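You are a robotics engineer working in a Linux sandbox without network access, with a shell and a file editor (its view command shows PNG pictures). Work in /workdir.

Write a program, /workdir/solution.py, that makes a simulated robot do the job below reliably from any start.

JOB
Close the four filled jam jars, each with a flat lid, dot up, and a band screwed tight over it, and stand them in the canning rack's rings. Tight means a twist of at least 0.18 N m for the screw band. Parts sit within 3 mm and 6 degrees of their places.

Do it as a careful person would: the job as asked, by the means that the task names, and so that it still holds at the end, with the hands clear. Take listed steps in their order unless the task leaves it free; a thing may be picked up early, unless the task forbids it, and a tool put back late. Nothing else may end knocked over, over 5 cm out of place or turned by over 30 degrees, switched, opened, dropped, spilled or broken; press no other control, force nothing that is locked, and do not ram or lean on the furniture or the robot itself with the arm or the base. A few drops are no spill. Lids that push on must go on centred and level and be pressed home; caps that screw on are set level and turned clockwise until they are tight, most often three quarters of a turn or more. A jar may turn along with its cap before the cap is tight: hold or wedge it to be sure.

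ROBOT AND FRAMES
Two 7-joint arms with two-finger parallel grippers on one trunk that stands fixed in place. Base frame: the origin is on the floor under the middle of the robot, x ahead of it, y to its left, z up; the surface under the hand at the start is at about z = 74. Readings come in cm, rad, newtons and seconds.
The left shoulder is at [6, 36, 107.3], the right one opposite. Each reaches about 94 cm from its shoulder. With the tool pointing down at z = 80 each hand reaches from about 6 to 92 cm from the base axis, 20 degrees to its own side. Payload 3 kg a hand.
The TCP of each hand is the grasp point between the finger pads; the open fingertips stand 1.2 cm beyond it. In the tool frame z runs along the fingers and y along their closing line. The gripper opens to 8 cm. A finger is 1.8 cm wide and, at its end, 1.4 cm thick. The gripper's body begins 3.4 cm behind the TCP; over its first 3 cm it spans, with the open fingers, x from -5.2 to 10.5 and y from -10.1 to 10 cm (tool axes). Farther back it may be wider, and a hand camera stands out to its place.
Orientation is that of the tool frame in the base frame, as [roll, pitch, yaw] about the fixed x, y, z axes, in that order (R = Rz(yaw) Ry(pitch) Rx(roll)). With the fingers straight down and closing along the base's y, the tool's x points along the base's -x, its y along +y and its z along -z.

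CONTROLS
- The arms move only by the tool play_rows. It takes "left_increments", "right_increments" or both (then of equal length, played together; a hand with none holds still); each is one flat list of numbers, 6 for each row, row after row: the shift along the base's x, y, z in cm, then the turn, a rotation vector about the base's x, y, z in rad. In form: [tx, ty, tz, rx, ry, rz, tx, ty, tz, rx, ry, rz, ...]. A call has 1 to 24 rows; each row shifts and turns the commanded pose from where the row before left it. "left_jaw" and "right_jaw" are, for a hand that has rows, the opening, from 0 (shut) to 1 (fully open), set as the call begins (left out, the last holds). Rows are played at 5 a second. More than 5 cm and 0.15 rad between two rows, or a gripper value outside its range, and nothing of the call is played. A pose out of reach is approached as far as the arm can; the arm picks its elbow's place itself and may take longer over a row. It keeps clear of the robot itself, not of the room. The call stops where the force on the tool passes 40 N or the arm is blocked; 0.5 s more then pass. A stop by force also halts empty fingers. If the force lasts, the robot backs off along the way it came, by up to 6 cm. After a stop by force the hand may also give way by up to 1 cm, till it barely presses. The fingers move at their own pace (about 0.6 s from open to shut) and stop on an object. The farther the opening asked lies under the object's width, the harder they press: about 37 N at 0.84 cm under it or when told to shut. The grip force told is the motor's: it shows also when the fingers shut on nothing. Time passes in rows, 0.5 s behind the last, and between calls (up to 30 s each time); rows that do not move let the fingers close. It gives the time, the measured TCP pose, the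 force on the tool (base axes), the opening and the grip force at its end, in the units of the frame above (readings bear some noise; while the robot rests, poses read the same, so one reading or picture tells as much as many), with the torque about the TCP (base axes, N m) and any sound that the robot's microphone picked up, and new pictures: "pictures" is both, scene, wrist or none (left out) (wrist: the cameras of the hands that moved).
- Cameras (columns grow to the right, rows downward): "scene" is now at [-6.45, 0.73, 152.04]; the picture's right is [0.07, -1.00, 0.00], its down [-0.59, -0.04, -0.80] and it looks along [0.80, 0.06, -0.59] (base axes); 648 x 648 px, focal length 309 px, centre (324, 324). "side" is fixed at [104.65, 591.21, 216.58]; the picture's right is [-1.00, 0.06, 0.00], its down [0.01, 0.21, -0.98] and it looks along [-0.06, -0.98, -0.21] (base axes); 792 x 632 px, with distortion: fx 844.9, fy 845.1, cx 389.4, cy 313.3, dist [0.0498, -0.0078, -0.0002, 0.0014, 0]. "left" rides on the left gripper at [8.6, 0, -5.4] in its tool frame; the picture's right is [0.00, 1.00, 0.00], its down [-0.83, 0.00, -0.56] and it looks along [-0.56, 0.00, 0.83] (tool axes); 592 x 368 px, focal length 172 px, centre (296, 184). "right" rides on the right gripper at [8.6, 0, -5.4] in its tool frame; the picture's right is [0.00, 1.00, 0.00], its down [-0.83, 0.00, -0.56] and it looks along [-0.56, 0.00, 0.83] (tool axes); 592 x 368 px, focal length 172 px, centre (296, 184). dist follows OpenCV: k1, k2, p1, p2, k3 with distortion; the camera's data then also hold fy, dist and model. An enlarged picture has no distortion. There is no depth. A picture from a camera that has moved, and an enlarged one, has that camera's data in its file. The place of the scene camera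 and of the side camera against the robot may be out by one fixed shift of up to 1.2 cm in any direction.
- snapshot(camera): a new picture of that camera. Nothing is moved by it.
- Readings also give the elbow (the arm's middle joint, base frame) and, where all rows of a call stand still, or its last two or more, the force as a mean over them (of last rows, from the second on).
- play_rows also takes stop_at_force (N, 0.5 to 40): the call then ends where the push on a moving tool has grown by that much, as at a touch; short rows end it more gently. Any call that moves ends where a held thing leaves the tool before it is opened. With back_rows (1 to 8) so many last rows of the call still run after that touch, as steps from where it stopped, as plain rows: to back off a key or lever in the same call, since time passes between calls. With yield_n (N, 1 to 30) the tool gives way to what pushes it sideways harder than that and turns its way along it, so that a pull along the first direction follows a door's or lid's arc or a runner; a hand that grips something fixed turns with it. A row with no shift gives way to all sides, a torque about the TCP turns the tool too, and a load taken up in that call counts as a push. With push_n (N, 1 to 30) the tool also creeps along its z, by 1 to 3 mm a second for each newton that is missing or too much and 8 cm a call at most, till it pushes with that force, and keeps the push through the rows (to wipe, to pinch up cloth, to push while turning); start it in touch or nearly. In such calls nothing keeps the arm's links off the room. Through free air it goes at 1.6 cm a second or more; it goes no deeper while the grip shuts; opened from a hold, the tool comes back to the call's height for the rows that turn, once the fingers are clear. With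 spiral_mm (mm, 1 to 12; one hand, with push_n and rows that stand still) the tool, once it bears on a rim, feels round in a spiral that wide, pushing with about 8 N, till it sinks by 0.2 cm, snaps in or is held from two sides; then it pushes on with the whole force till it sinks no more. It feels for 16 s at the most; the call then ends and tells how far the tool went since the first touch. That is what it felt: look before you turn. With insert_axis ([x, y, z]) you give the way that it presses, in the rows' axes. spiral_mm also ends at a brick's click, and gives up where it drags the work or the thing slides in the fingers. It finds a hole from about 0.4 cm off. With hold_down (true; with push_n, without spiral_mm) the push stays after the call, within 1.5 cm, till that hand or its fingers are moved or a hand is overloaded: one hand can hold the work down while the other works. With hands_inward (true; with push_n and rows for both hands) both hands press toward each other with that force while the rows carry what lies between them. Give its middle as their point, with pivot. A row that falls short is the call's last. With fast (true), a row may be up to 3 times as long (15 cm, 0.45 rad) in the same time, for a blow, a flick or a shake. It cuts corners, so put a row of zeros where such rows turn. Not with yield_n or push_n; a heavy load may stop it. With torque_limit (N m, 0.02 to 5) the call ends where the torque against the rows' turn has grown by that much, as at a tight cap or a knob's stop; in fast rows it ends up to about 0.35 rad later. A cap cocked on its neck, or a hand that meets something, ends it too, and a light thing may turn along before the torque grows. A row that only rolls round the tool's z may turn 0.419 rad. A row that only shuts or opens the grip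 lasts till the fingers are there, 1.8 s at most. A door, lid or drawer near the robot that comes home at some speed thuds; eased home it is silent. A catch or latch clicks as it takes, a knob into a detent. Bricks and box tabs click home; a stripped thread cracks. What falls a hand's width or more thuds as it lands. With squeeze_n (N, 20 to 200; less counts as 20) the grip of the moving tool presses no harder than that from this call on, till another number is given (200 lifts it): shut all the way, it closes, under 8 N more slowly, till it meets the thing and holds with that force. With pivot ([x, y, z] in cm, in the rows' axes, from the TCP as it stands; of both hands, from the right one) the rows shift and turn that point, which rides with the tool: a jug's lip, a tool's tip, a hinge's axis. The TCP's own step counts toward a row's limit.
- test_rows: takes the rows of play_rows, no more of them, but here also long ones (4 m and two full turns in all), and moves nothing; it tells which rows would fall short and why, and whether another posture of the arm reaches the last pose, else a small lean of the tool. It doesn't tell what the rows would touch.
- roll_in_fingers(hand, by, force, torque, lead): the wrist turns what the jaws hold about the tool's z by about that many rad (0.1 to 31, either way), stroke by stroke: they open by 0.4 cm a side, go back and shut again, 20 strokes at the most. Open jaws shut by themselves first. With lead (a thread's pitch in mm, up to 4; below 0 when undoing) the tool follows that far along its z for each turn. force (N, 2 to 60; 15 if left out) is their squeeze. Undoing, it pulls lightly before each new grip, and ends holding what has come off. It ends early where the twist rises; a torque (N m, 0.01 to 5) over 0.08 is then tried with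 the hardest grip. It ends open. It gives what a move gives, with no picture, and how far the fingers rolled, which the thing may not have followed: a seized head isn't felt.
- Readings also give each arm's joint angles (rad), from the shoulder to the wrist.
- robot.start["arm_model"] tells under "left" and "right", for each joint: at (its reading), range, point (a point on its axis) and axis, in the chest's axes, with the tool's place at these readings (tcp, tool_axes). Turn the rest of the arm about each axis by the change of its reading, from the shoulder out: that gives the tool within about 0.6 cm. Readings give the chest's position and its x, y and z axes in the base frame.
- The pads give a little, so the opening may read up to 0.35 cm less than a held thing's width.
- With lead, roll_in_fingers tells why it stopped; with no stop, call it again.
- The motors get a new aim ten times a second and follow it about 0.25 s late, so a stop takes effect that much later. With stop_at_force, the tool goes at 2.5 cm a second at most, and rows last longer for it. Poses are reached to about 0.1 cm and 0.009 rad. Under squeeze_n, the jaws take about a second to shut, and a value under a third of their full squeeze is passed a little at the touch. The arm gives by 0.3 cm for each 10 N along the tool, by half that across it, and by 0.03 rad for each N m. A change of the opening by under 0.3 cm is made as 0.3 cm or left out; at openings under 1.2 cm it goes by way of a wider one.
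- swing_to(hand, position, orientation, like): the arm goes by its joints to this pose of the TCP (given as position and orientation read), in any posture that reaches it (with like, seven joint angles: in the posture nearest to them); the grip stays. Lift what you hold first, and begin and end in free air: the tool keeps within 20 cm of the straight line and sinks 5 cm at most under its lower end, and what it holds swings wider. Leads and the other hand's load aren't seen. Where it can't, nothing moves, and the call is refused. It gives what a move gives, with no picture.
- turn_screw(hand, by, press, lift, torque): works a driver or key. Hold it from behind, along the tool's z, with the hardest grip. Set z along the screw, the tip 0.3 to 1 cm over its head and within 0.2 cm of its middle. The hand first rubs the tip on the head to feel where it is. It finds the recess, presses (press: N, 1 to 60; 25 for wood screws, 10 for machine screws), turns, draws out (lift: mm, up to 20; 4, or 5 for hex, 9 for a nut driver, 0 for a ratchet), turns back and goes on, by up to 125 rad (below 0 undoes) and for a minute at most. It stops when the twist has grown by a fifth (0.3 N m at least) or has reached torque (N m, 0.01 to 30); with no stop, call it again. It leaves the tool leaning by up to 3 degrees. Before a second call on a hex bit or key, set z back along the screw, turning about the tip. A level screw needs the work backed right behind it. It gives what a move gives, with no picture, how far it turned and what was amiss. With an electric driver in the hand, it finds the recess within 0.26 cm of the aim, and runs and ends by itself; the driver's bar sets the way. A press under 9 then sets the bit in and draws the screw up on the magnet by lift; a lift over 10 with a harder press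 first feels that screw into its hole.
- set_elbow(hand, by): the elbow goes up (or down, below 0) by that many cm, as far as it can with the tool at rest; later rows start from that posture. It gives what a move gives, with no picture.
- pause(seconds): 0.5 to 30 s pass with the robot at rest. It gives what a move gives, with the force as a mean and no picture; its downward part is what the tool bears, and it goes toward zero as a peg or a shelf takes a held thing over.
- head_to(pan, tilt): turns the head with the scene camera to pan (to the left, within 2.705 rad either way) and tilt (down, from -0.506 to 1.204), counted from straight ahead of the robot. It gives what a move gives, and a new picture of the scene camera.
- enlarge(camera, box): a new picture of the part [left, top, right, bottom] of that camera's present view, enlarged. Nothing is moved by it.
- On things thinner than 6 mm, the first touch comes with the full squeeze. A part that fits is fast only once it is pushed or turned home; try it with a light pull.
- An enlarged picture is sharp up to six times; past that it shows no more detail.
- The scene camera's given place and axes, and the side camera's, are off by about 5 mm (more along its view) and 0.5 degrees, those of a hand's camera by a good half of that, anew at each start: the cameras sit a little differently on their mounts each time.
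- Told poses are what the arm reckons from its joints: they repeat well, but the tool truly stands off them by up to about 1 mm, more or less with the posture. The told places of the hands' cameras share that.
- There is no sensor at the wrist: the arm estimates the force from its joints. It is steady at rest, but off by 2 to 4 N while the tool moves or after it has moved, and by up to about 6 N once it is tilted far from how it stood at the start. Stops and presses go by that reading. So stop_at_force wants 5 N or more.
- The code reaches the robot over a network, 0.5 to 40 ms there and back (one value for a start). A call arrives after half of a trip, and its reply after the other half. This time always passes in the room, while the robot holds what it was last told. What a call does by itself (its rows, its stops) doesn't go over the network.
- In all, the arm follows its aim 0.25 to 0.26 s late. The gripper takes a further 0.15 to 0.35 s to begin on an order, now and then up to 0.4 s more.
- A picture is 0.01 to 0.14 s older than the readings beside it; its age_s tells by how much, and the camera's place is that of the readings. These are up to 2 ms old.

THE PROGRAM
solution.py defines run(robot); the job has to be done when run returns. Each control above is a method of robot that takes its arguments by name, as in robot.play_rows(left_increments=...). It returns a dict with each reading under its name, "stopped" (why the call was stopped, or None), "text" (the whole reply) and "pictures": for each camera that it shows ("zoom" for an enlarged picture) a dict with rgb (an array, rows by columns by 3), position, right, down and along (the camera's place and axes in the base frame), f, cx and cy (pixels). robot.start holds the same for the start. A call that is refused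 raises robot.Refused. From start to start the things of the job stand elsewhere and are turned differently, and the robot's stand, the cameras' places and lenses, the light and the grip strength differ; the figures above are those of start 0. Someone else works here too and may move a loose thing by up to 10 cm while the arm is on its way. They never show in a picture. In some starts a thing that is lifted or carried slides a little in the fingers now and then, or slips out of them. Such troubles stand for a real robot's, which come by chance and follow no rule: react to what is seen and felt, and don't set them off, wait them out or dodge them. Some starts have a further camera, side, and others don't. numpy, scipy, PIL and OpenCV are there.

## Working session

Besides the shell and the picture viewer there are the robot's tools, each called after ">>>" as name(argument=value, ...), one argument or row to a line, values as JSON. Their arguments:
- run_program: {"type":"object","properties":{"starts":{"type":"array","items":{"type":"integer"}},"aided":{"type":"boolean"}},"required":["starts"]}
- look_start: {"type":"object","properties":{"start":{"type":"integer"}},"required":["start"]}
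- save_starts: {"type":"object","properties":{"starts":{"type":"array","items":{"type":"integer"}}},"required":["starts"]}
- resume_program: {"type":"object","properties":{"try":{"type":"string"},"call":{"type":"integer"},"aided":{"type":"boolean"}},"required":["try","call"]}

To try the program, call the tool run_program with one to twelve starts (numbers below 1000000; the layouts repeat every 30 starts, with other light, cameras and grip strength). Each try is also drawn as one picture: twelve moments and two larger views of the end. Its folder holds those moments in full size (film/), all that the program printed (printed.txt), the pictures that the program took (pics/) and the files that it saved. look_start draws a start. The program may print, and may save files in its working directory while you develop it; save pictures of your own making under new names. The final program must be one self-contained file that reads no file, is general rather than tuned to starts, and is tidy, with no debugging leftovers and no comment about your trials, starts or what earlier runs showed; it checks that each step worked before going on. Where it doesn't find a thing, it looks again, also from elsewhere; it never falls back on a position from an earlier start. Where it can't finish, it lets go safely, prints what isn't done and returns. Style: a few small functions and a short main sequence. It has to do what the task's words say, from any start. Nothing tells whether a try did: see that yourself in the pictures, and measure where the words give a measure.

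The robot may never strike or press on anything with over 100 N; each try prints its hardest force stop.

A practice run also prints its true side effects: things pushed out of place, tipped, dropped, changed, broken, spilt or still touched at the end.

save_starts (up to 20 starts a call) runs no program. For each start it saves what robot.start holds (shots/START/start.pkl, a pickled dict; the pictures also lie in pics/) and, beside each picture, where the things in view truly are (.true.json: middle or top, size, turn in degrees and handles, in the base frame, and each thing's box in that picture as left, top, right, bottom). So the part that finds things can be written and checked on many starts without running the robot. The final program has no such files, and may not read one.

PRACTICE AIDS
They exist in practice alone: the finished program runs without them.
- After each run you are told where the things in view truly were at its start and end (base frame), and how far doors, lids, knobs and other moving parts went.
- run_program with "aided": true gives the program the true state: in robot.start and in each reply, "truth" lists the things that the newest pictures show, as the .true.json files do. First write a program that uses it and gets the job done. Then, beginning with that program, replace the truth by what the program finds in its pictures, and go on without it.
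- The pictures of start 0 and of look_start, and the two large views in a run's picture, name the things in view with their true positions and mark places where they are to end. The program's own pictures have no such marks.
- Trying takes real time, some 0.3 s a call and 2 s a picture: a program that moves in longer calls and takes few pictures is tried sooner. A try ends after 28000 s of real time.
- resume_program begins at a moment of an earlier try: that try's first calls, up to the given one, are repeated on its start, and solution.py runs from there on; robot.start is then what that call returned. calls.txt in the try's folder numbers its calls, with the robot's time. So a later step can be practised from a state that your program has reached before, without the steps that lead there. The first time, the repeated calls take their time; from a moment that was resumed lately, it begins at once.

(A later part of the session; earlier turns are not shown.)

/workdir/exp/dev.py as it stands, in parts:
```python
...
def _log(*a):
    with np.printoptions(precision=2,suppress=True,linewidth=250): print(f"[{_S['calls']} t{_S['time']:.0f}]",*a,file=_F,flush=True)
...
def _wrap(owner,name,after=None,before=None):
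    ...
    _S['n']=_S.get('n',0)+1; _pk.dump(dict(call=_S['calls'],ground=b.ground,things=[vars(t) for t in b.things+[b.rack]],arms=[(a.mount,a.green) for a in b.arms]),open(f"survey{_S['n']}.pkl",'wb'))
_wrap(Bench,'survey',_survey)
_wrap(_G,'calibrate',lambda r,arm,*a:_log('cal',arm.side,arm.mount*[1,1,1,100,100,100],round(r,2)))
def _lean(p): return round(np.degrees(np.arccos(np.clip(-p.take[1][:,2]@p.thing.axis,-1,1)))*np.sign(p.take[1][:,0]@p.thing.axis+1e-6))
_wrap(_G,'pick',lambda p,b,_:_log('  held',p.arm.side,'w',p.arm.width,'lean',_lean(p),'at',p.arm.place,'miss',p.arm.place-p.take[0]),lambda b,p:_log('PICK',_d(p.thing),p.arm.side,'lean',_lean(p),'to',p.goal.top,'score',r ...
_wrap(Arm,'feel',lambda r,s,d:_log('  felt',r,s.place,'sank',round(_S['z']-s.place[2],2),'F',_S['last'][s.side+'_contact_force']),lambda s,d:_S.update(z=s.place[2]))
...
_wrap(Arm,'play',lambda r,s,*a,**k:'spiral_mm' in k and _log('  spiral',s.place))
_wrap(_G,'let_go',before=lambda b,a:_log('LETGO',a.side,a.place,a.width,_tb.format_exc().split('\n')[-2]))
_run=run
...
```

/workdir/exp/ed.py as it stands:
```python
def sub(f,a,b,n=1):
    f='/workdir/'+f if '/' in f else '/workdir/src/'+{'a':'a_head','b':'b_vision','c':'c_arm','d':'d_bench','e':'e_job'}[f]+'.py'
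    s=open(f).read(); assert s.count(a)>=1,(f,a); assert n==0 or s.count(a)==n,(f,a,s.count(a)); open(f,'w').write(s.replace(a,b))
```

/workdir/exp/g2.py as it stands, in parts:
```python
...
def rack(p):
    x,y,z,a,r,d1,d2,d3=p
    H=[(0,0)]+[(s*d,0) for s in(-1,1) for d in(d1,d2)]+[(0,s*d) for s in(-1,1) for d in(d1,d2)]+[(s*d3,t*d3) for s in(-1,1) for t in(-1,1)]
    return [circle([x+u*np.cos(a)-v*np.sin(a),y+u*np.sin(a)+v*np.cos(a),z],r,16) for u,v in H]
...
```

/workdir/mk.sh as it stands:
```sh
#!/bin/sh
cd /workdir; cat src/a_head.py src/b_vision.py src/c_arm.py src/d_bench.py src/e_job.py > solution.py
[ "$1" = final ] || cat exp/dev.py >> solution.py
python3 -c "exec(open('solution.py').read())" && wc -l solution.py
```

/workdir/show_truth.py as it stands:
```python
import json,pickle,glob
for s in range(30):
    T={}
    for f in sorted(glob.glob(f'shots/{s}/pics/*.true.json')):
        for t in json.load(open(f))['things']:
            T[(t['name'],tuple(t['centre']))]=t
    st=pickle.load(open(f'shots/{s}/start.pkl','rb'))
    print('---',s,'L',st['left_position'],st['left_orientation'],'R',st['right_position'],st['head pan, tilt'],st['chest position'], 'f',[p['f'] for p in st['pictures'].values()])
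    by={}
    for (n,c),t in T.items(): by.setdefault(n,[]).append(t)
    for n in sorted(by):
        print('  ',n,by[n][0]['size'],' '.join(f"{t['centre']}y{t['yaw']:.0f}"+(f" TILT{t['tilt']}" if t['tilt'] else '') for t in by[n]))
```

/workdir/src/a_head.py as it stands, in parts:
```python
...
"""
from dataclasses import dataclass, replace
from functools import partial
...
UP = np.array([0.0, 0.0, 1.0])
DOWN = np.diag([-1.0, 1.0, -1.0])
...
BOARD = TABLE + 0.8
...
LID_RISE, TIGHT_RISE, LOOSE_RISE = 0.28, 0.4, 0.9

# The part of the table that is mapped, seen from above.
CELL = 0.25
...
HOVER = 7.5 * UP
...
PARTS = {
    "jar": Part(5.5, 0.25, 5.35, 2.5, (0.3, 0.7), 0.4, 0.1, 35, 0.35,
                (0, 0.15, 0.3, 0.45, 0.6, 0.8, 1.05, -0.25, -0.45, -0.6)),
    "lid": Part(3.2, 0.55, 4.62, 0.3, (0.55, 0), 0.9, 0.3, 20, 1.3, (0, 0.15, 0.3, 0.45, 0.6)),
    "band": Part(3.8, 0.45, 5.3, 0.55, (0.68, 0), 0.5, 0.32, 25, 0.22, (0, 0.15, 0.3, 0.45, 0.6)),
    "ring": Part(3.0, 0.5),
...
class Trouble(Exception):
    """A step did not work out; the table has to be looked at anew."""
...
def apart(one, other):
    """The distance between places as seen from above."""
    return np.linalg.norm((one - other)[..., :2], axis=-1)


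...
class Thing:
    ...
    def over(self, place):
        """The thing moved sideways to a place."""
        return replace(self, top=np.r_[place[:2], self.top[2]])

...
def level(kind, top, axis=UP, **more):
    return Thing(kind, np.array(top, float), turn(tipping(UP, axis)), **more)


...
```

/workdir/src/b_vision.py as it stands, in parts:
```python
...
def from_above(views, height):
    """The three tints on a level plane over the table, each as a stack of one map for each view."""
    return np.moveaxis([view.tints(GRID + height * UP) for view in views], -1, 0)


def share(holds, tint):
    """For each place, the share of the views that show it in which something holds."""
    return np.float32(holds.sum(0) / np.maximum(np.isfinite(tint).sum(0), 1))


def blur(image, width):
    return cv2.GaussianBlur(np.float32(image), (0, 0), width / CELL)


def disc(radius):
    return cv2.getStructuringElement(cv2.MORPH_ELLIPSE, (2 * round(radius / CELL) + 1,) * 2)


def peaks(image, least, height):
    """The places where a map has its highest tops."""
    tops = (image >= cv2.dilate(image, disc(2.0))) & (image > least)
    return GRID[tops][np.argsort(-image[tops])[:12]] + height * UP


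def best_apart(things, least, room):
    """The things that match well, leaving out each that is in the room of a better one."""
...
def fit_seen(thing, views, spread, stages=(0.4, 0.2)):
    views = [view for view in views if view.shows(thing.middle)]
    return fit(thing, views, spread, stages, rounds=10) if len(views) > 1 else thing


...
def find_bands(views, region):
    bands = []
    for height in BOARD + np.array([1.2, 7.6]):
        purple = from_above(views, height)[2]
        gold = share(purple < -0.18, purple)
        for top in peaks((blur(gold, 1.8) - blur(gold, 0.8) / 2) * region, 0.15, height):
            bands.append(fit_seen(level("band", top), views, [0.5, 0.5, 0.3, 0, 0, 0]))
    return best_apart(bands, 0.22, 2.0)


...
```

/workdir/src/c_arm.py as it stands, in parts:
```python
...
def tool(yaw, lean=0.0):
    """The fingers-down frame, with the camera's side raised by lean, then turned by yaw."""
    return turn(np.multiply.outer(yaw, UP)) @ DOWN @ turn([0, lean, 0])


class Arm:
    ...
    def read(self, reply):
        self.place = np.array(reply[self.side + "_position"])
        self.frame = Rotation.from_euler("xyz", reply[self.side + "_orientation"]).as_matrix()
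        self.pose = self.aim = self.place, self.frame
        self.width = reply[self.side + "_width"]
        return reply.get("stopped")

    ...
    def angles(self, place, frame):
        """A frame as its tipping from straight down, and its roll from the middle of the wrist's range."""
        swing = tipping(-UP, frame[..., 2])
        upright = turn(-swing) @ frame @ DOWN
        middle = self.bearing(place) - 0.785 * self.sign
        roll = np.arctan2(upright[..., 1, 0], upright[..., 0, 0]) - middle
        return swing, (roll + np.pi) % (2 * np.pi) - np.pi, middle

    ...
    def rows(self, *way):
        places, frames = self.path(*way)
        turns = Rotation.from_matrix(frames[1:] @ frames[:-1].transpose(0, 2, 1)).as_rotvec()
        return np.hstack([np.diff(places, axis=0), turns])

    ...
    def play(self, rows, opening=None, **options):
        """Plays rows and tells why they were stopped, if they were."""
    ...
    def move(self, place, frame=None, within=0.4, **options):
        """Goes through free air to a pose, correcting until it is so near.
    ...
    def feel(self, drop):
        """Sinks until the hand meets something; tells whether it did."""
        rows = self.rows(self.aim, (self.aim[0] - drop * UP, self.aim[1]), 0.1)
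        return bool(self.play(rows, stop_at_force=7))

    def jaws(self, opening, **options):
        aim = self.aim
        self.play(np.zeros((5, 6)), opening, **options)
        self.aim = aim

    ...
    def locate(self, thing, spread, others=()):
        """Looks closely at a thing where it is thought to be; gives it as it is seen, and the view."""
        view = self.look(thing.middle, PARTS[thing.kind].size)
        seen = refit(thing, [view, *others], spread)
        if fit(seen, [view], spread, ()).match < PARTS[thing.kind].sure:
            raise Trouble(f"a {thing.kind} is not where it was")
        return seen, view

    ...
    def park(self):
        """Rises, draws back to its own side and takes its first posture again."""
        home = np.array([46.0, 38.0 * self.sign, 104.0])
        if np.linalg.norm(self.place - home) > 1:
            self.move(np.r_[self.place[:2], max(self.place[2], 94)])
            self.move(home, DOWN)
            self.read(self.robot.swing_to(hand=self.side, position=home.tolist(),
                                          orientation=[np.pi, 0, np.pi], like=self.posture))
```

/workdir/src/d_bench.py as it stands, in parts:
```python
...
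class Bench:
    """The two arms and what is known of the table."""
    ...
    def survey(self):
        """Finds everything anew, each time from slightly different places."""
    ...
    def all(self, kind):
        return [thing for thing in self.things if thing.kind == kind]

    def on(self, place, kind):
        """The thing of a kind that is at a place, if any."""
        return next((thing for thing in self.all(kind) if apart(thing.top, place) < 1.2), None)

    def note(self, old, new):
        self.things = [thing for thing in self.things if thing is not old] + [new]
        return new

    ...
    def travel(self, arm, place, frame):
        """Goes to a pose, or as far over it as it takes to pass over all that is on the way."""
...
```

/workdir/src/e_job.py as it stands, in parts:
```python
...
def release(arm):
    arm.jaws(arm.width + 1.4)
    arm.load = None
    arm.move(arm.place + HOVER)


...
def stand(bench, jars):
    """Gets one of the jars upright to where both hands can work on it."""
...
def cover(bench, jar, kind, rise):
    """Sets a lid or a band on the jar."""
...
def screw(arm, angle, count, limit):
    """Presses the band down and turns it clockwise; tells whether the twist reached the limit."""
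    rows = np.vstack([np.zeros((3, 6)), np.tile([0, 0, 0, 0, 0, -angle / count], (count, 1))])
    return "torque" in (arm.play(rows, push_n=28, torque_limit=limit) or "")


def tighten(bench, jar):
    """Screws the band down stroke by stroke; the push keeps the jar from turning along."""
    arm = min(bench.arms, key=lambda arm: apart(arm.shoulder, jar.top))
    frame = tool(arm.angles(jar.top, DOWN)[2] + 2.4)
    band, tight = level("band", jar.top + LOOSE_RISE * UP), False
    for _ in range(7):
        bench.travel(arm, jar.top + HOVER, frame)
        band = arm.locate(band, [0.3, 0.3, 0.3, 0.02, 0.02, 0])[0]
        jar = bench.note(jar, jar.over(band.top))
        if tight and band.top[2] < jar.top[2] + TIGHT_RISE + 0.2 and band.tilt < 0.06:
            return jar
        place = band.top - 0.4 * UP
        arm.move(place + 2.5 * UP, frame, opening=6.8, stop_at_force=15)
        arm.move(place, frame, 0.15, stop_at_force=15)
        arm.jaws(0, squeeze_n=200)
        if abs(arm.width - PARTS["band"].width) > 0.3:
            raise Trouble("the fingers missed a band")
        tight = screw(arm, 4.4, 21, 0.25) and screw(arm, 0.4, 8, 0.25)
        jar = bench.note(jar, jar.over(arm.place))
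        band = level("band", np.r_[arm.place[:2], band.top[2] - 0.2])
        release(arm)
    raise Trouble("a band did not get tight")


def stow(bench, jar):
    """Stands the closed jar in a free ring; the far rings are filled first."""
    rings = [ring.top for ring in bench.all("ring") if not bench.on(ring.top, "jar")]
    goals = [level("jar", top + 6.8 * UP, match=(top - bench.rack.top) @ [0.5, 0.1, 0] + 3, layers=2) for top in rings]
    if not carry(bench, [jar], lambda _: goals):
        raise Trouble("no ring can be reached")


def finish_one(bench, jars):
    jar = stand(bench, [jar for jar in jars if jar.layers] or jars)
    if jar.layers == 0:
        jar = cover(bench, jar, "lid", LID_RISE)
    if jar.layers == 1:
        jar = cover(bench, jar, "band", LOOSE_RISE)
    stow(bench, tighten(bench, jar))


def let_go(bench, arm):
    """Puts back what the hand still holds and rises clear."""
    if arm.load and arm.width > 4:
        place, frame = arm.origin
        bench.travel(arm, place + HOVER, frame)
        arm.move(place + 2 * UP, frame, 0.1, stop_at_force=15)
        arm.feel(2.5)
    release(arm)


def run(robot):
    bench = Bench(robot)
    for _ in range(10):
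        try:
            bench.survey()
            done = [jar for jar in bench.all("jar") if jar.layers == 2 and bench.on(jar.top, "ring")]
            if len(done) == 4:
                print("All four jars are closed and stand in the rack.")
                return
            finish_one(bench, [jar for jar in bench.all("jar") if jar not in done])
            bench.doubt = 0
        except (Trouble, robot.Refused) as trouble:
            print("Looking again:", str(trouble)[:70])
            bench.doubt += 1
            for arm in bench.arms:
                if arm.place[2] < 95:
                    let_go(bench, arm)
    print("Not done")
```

```bash
cd /workdir && cat > /tmp/e2.py <<'E'
exec(open('exp/ed.py').read())
sub('a',"from dataclasses import","from contextlib import suppress\nfrom dataclasses import")
sub('a',"# The part of the table that is mapped","# The twist that a band has to resist, in N m; it is well over the least that counts as tight.\nTWIST = 0.25\n\n# The part of the table that is mapped")
sub('b','''    bands = []
    for height in BOARD + np.array([1.2, 7.6]):
        purple = from_above(views, height)[2]
        gold = share(purple < -0.18, purple)
        for top in peaks((blur(gold, 1.8) - blur(gold, 0.8) / 2) * region, 0.15, height):
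            bands.append(fit_seen(level("band", top), views, [0.5, 0.5, 0.3, 0, 0, 0]))
    return best_apart(bands, 0.22, 2.0)
''','''    bands, hoop = [], np.float32(disc(2.6)) - np.pad(disc(2.0), 2)
    for height in BOARD + np.array([1.2, 7.0, 7.7]):
        purple = from_above(views, height)[2]
        gold = share(purple < -0.18, purple) ** 2
        for top in peaks(cv2.filter2D(gold, -1, hoop / hoop.sum()) * region, 0.12, height):
            bands.append(fit_seen(level("band", top), views, [0.5, 0.5, 0.3, 0, 0, 0]))
    return best_apart(bands, 0.3, 2.0)
''')
sub('c','''        home = np.array([46.0, 38.0 * self.sign, 104.0])
        if np.linalg.norm(self.place - home) > 1:
            self.move(np.r_[self.place[:2], max(self.place[2], 94)])
''','''        home = np.array([38.0, 46.0 * self.sign, 104.0])
        if np.linalg.norm(self.place - home) > 1:
            if self.place[2] < 94:
                self.play(self.rows(self.aim, (np.r_[self.place[:2], 94], self.frame)))
''')
s=open('src/e_job.py').read()
i=s.index("def tighten"); j=s.index("def stow")
s=s[:i]+'''def tighten(bench, jar):
    """Screws the band down stroke by stroke, until it lies low and resists the twist at once.

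    The push keeps the jar from turning along until the band is tight. The thread
    takes two strokes, so only a third one can prove that.
    """
    arm = min(bench.arms, key=lambda arm: apart(arm.shoulder, jar.top))
    frame = tool(arm.angles(jar.top, DOWN)[2] + 2.4)
    band, tight = level("band", jar.top + LOOSE_RISE * UP), False
    for strokes in range(8):
        bench.travel(arm, jar.top + HOVER, frame)
        band = arm.locate(band, [0.3, 0.3, 0.3, 0.02, 0.02, 0])[0]
        jar = bench.note(jar, jar.over(band.top))
        low = band.top[2] < jar.top[2] + TIGHT_RISE + 0.18 and band.tilt < 0.06
        if low and tight and strokes >= 3:
            return jar
        place = band.top - 0.4 * UP
        arm.move(place + 2.5 * UP, frame, opening=6.8, stop_at_force=15)
        arm.move(place, frame, 0.15, stop_at_force=15)
        arm.jaws(0, squeeze_n=200)
        if abs(arm.width - PARTS["band"].width) > 0.3:
            raise Trouble("the fingers missed a band")
        tight = low and screw(arm, 0.4, 8, TWIST)
        screw(arm, 4.4, 21, 0.65)
        jar = bench.note(jar, jar.over(arm.place))
        band = level("band", np.r_[arm.place[:2], band.top[2] - 0.15])
        release(arm)
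    raise Trouble("a band did not get tight")


'''+s[j:]
i=s.index("def finish_one")
s=s[:i]+'''def finish_one(bench, jars):
    """Closes and stows one of the jars; one that lay on its side is only stood up, to be looked at anew."""
    lying = [jar for jar in jars if jar.tilt > 1]
    jar = stand(bench, [jar for jar in jars if jar.layers] or jars)
    if not all(other in bench.things for other in lying):
        return
    if jar.layers == 0:
        jar = cover(bench, jar, "lid", LID_RISE)
    if jar.layers == 1:
        jar = cover(bench, jar, "band", LOOSE_RISE)
    stow(bench, tighten(bench, jar))


def let_go(bench, arm):
    """Sets what the hand still holds back where it was taken, and rises clear."""
    with suppress(Trouble, arm.robot.Refused):
        if arm.load:
            arm.jaws(0)
        if arm.load and arm.width > 2:
            place, frame = arm.origin
            bench.travel(arm, place + HOVER, frame)
            arm.move(place + 3 * UP, frame, 0.2, stop_at_force=10)
            arm.feel(3.5)
    with suppress(Trouble, arm.robot.Refused):
        if arm.load or arm.place[2] < 86:
            release(arm)


def run(robot):
    bench, done = Bench(robot), []
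    for rounds_left in range(24, -1, -1):
        try:
            bench.survey()
            done = [jar for jar in bench.all("jar") if jar.layers == 2 and bench.on(jar.top, "ring")]
            if len(done) == 4 or bench.doubt > 6 or not rounds_left:
                break
            finish_one(bench, [jar for jar in bench.all("jar") if jar not in done])
            bench.doubt = 0
        except (Trouble, robot.Refused) as trouble:
            print("Looking again:", trouble)
            bench.doubt += 1
            for arm in bench.arms:
                let_go(bench, arm)
    if len(done) == 4:
        print("All four jars are closed and stand in the rack.")
    else:
        print(f"Not done: {4 - len(done)} of the four jars are not closed or not in the rack.")
'''
open('src/e_job.py','w').write(s)
sub('exp/dev.py',"before=lambda b,a:_log('LETGO'","before=lambda b,a:a.place[2]<100 and _log('LETGO'")
sub('exp/dev.py',"_wrap(Bench,'survey',_survey)","_wrap(Bench,'survey',_survey)\n_ti=Trouble.__init__\ndef _tinit(s,m): _ti(s,m[:80]); _F and _log('TROUBLE',m[:110])\nTrouble.__init__=_tinit")
E
python3 /tmp/e2.py && ./mk.sh && python3 show_truth.py | head -40 | cut -c1-260
```

```text
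1053 solution.py
--- 0 L [55.39, 28.39, 103.05] [3.142, 0.0, 3.141] R [56.73, -18.68, 104.15] [0.073, 0.637] [0.02, -0.0, 107.29] f [308.6, 171.5, 171.5, 844.9]
   canning board [72.0, 26.5, 0.8] [72.6, 11.8, 74.4]y-90
   canning rack [21.8, 19.6, 4.8] [74.8, 11.8, 77.2]y-90
   filled jam jar [5.4, 5.4, 6.8] [73.9, 29.5, 78.2]y-146 [84.0, 31.0, 78.2]y-153 [59.7, 25.9, 78.2]y-46 [69.7, 41.9, 78.2]y116
   flat jar lid [4.7, 4.7, 0.5] [81.5, -4.7, 76.7]y-90 [81.5, -12.7, 76.7]y-90 [73.5, -4.7, 76.7]y-90 [73.5, -12.7, 76.7]y-90
   lid stand [12.6, 12.6, 1.6] [77.5, -8.7, 75.6]y-90
   screw band [5.4, 5.4, 1.4] [83.0, -21.3, 75.5]y-28 [60.3, 8.3, 75.5]y166 [59.0, -5.0, 75.5]y13 TILT17 [64.0, -23.5, 75.5]y-118
--- 1 L [50.53, 22.32, 104.92] [3.142, 0.0, 3.142] R [52.53, -22.03, 103.55] [0.01, 0.681] [-0.0, 0.0, 107.3] f [331.3, 171.5, 171.5, 844.9]
   canning board [72.0, 26.5, 0.8] [73.3, 1.7, 74.4]y-90
   canning rack [21.8, 19.6, 4.8] [75.5, 1.7, 77.2]y-90
   filled jam jar [5.4, 5.4, 6.8] [82.2, 19.4, 78.2]y-84 [80.2, 28.8, 78.2]y-95 [65.0, 16.6, 78.2]y-1 [70.8, 26.4, 78.2]y-102
   flat jar lid [4.7, 4.7, 0.5] [82.3, -14.7, 76.7]y-90 [82.4, -22.7, 76.7]y-90 [74.3, -14.8, 76.7]y-90 [74.4, -22.8, 76.7]y-90
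   lid stand [12.6, 12.6, 1.6] [78.3, -18.7, 75.6]y-90
   screw band [5.4, 5.4, 1.4] [87.2, -34.6, 75.2]y92 TILT10 [59.2, -32.3, 75.3]y23 TILT12 [68.9, -31.3, 75.5]y-38 [63.8, -13.9, 75.5]y85
--- 2 L [55.14, 17.83, 105.89] [-3.141, -0.002, 3.141] R [59.42, -33.65, 101.94] [-0.03, 0.56] [-0.0, 0.0, 107.29] f [257.3, 171.5, 171.5]
   canning board [72.0, 26.5, 0.8] [72.1, 1.0, 74.4]y-89
   canning rack [21.8, 19.6, 4.8] [74.3, 1.0, 77.2]y-89
   filled jam jar [5.4, 5.4, 6.8] [83.8, 19.7, 78.2]y-146 [59.3, 25.7, 78.2]y-101 [72.7, 18.9, 78.2]y30 [70.1, 31.9, 78.2]y-86
   flat jar lid [4.7, 4.7, 0.5] [81.3, -15.4, 76.7]y-89 [81.4, -23.4, 76.7]y-89 [73.3, -15.5, 76.7]y-89 [73.4, -23.5, 76.7]y-89
   lid stand [12.6, 12.6, 1.6] [77.3, -19.4, 75.6]y-89
   screw band [5.4, 5.4, 1.4] [86.0, -34.9, 75.2]y61 TILT10 [63.8, -14.1, 75.5]y-89 [66.1, -23.1, 75.5]y-50 [59.2, -1.9, 75.5]y60
--- 3 L [54.1, 11.46, 102.1] [-3.141, 0.0, -3.142] R [52.96, -35.28, 108.14] [-0.08, 0.686] [0.0, -0.0, 107.29] f [283.3, 171.5, 171.5]
   canning board [72.0, 26.5, 0.8] [73.0, 2.0, 74.4]y-90
   canning rack [21.8, 19.6, 4.8] [75.2, 2.0, 77.2]y-90
   filled jam jar [5.4, 5.4, 6.8] [58.0, 25.5, 77.8]y102 TILT15 [86.2, 28.9, 78.2]y-81 [79.1, 19.0, 78.2]y27 [70.7, 34.0, 78.2]y-100
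   flat jar lid [4.7, 4.7, 0.5] [82.0, -14.5, 76.7]y-90 [82.0, -22.5, 76.7]y-90 [74.0, -14.5, 76.7]y-90 [74.0, -22.5, 76.7]y-90
   lid stand [12.6, 12.6, 1.6] [78.0, -18.5, 75.6]y-90
   screw band [5.4, 5.4, 1.4] [84.5, -32.8, 75.4]y-159 TILT16 [60.5, -8.7, 75.5]y-23 [64.5, -21.8, 75.5]y-90 [65.1, -30.0, 75.5]y94
--- 4 L [52.48, 22.57, 99.97] [3.141, 0.0, -3.142] R [48.29, -29.41, 105.77] [0.073, 0.73] [0.0, -0.0, 107.32] f [261.6, 171.5, 171.5]
   canning board [72.0, 26.5, 0.8] [73.0, 7.0, 74.4]y-90
   canning rack [21.8, 19.6, 4.8] [75.2, 7.0, 77.2]y-90
   filled jam jar [5.4, 5.4, 6.8] [60.2, 2.1, 78.2]y-151 [60.4, 29.1, 78.2]y108 [83.1, 24.7, 78.2]y14 [69.1, 40.6, 78.2]y-120
   flat jar lid [4.7, 4.7, 0.5] [82.0, -9.5, 76.7]y-90 [82.0, -17.5, 76.7]y-90 [74.0, -9.5, 76.7]y-90 [74.0, -17.5, 76.7]y-90
   screw band [5.4, 5.4, 1.4] [80.0, -26.8, 75.5]y17 [64.5, -8.0, 75.5]y-90 [60.0, -19.2, 75.5]y157 [60.8, -29.8, 75.2]y-54 TILT11
--- 5 L [48.23, 5.54, 100.6] [3.141, -0.002, 3.142] R [49.56, -37.64, 108.53] [-0.185, 0.702] [0.01, -0.01, 107.31] f [304.6, 171.5, 171.5, 347.9]
   canning board [72.0, 26.5, 0.8] [73.1, -7.3, 74.4]y-89
   canning rack [21.8, 19.6, 4.8] [75.3, -7.3, 77.2]y-89
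   filled jam jar [5.4, 5.4, 6.8] [79.4, 16.3, 78.2]y7 [60.2, 2.9, 78.2]y72 [62.8, 18.1, 78.2]y9 [71.0, 25.6, 78.2]y38
   flat jar lid [4.7, 4.7, 0.5] [82.3, -23.7, 76.7]y-89 [82.5, -31.7, 76.7]y-89 [74.3, -23.8, 76.7]y-89 [74.5, -31.8, 76.7]y-89
   screw band [5.4, 5.4, 1.4] [83.8, -40.4, 75.5]y34 [59.3, -21.3, 75.3]y-148 TILT14 [59.8, -30.6, 75.4]y163 TILT16 [61.5, -43.9, 75.2]y-55 TILT11Traceback (most recent call last):
  File "/workdir/show_truth.py", line 12, in <module>
    print('  ',n,by[n][0]['size'],' '.join(f"{t['centre']}y{t['yaw']:.0f}"+(f" TILT{t['tilt']}" if t['tilt'] else '') for t in by[n]))
    ~~~~~^^^^^^^^^^^^^^^^^^^^^^^^^^^^^^^^^^^^^^^^^^^^^^^^^^^^^^^^^^^^^^^^^^^^^^^^^^^^^^^^^^^^^^^^^^^^^^^^^^^^^^^^^^^^^^^^^^^^^^^^^^^^^
BrokenPipeError: [Errno 32] Broken pipe
```

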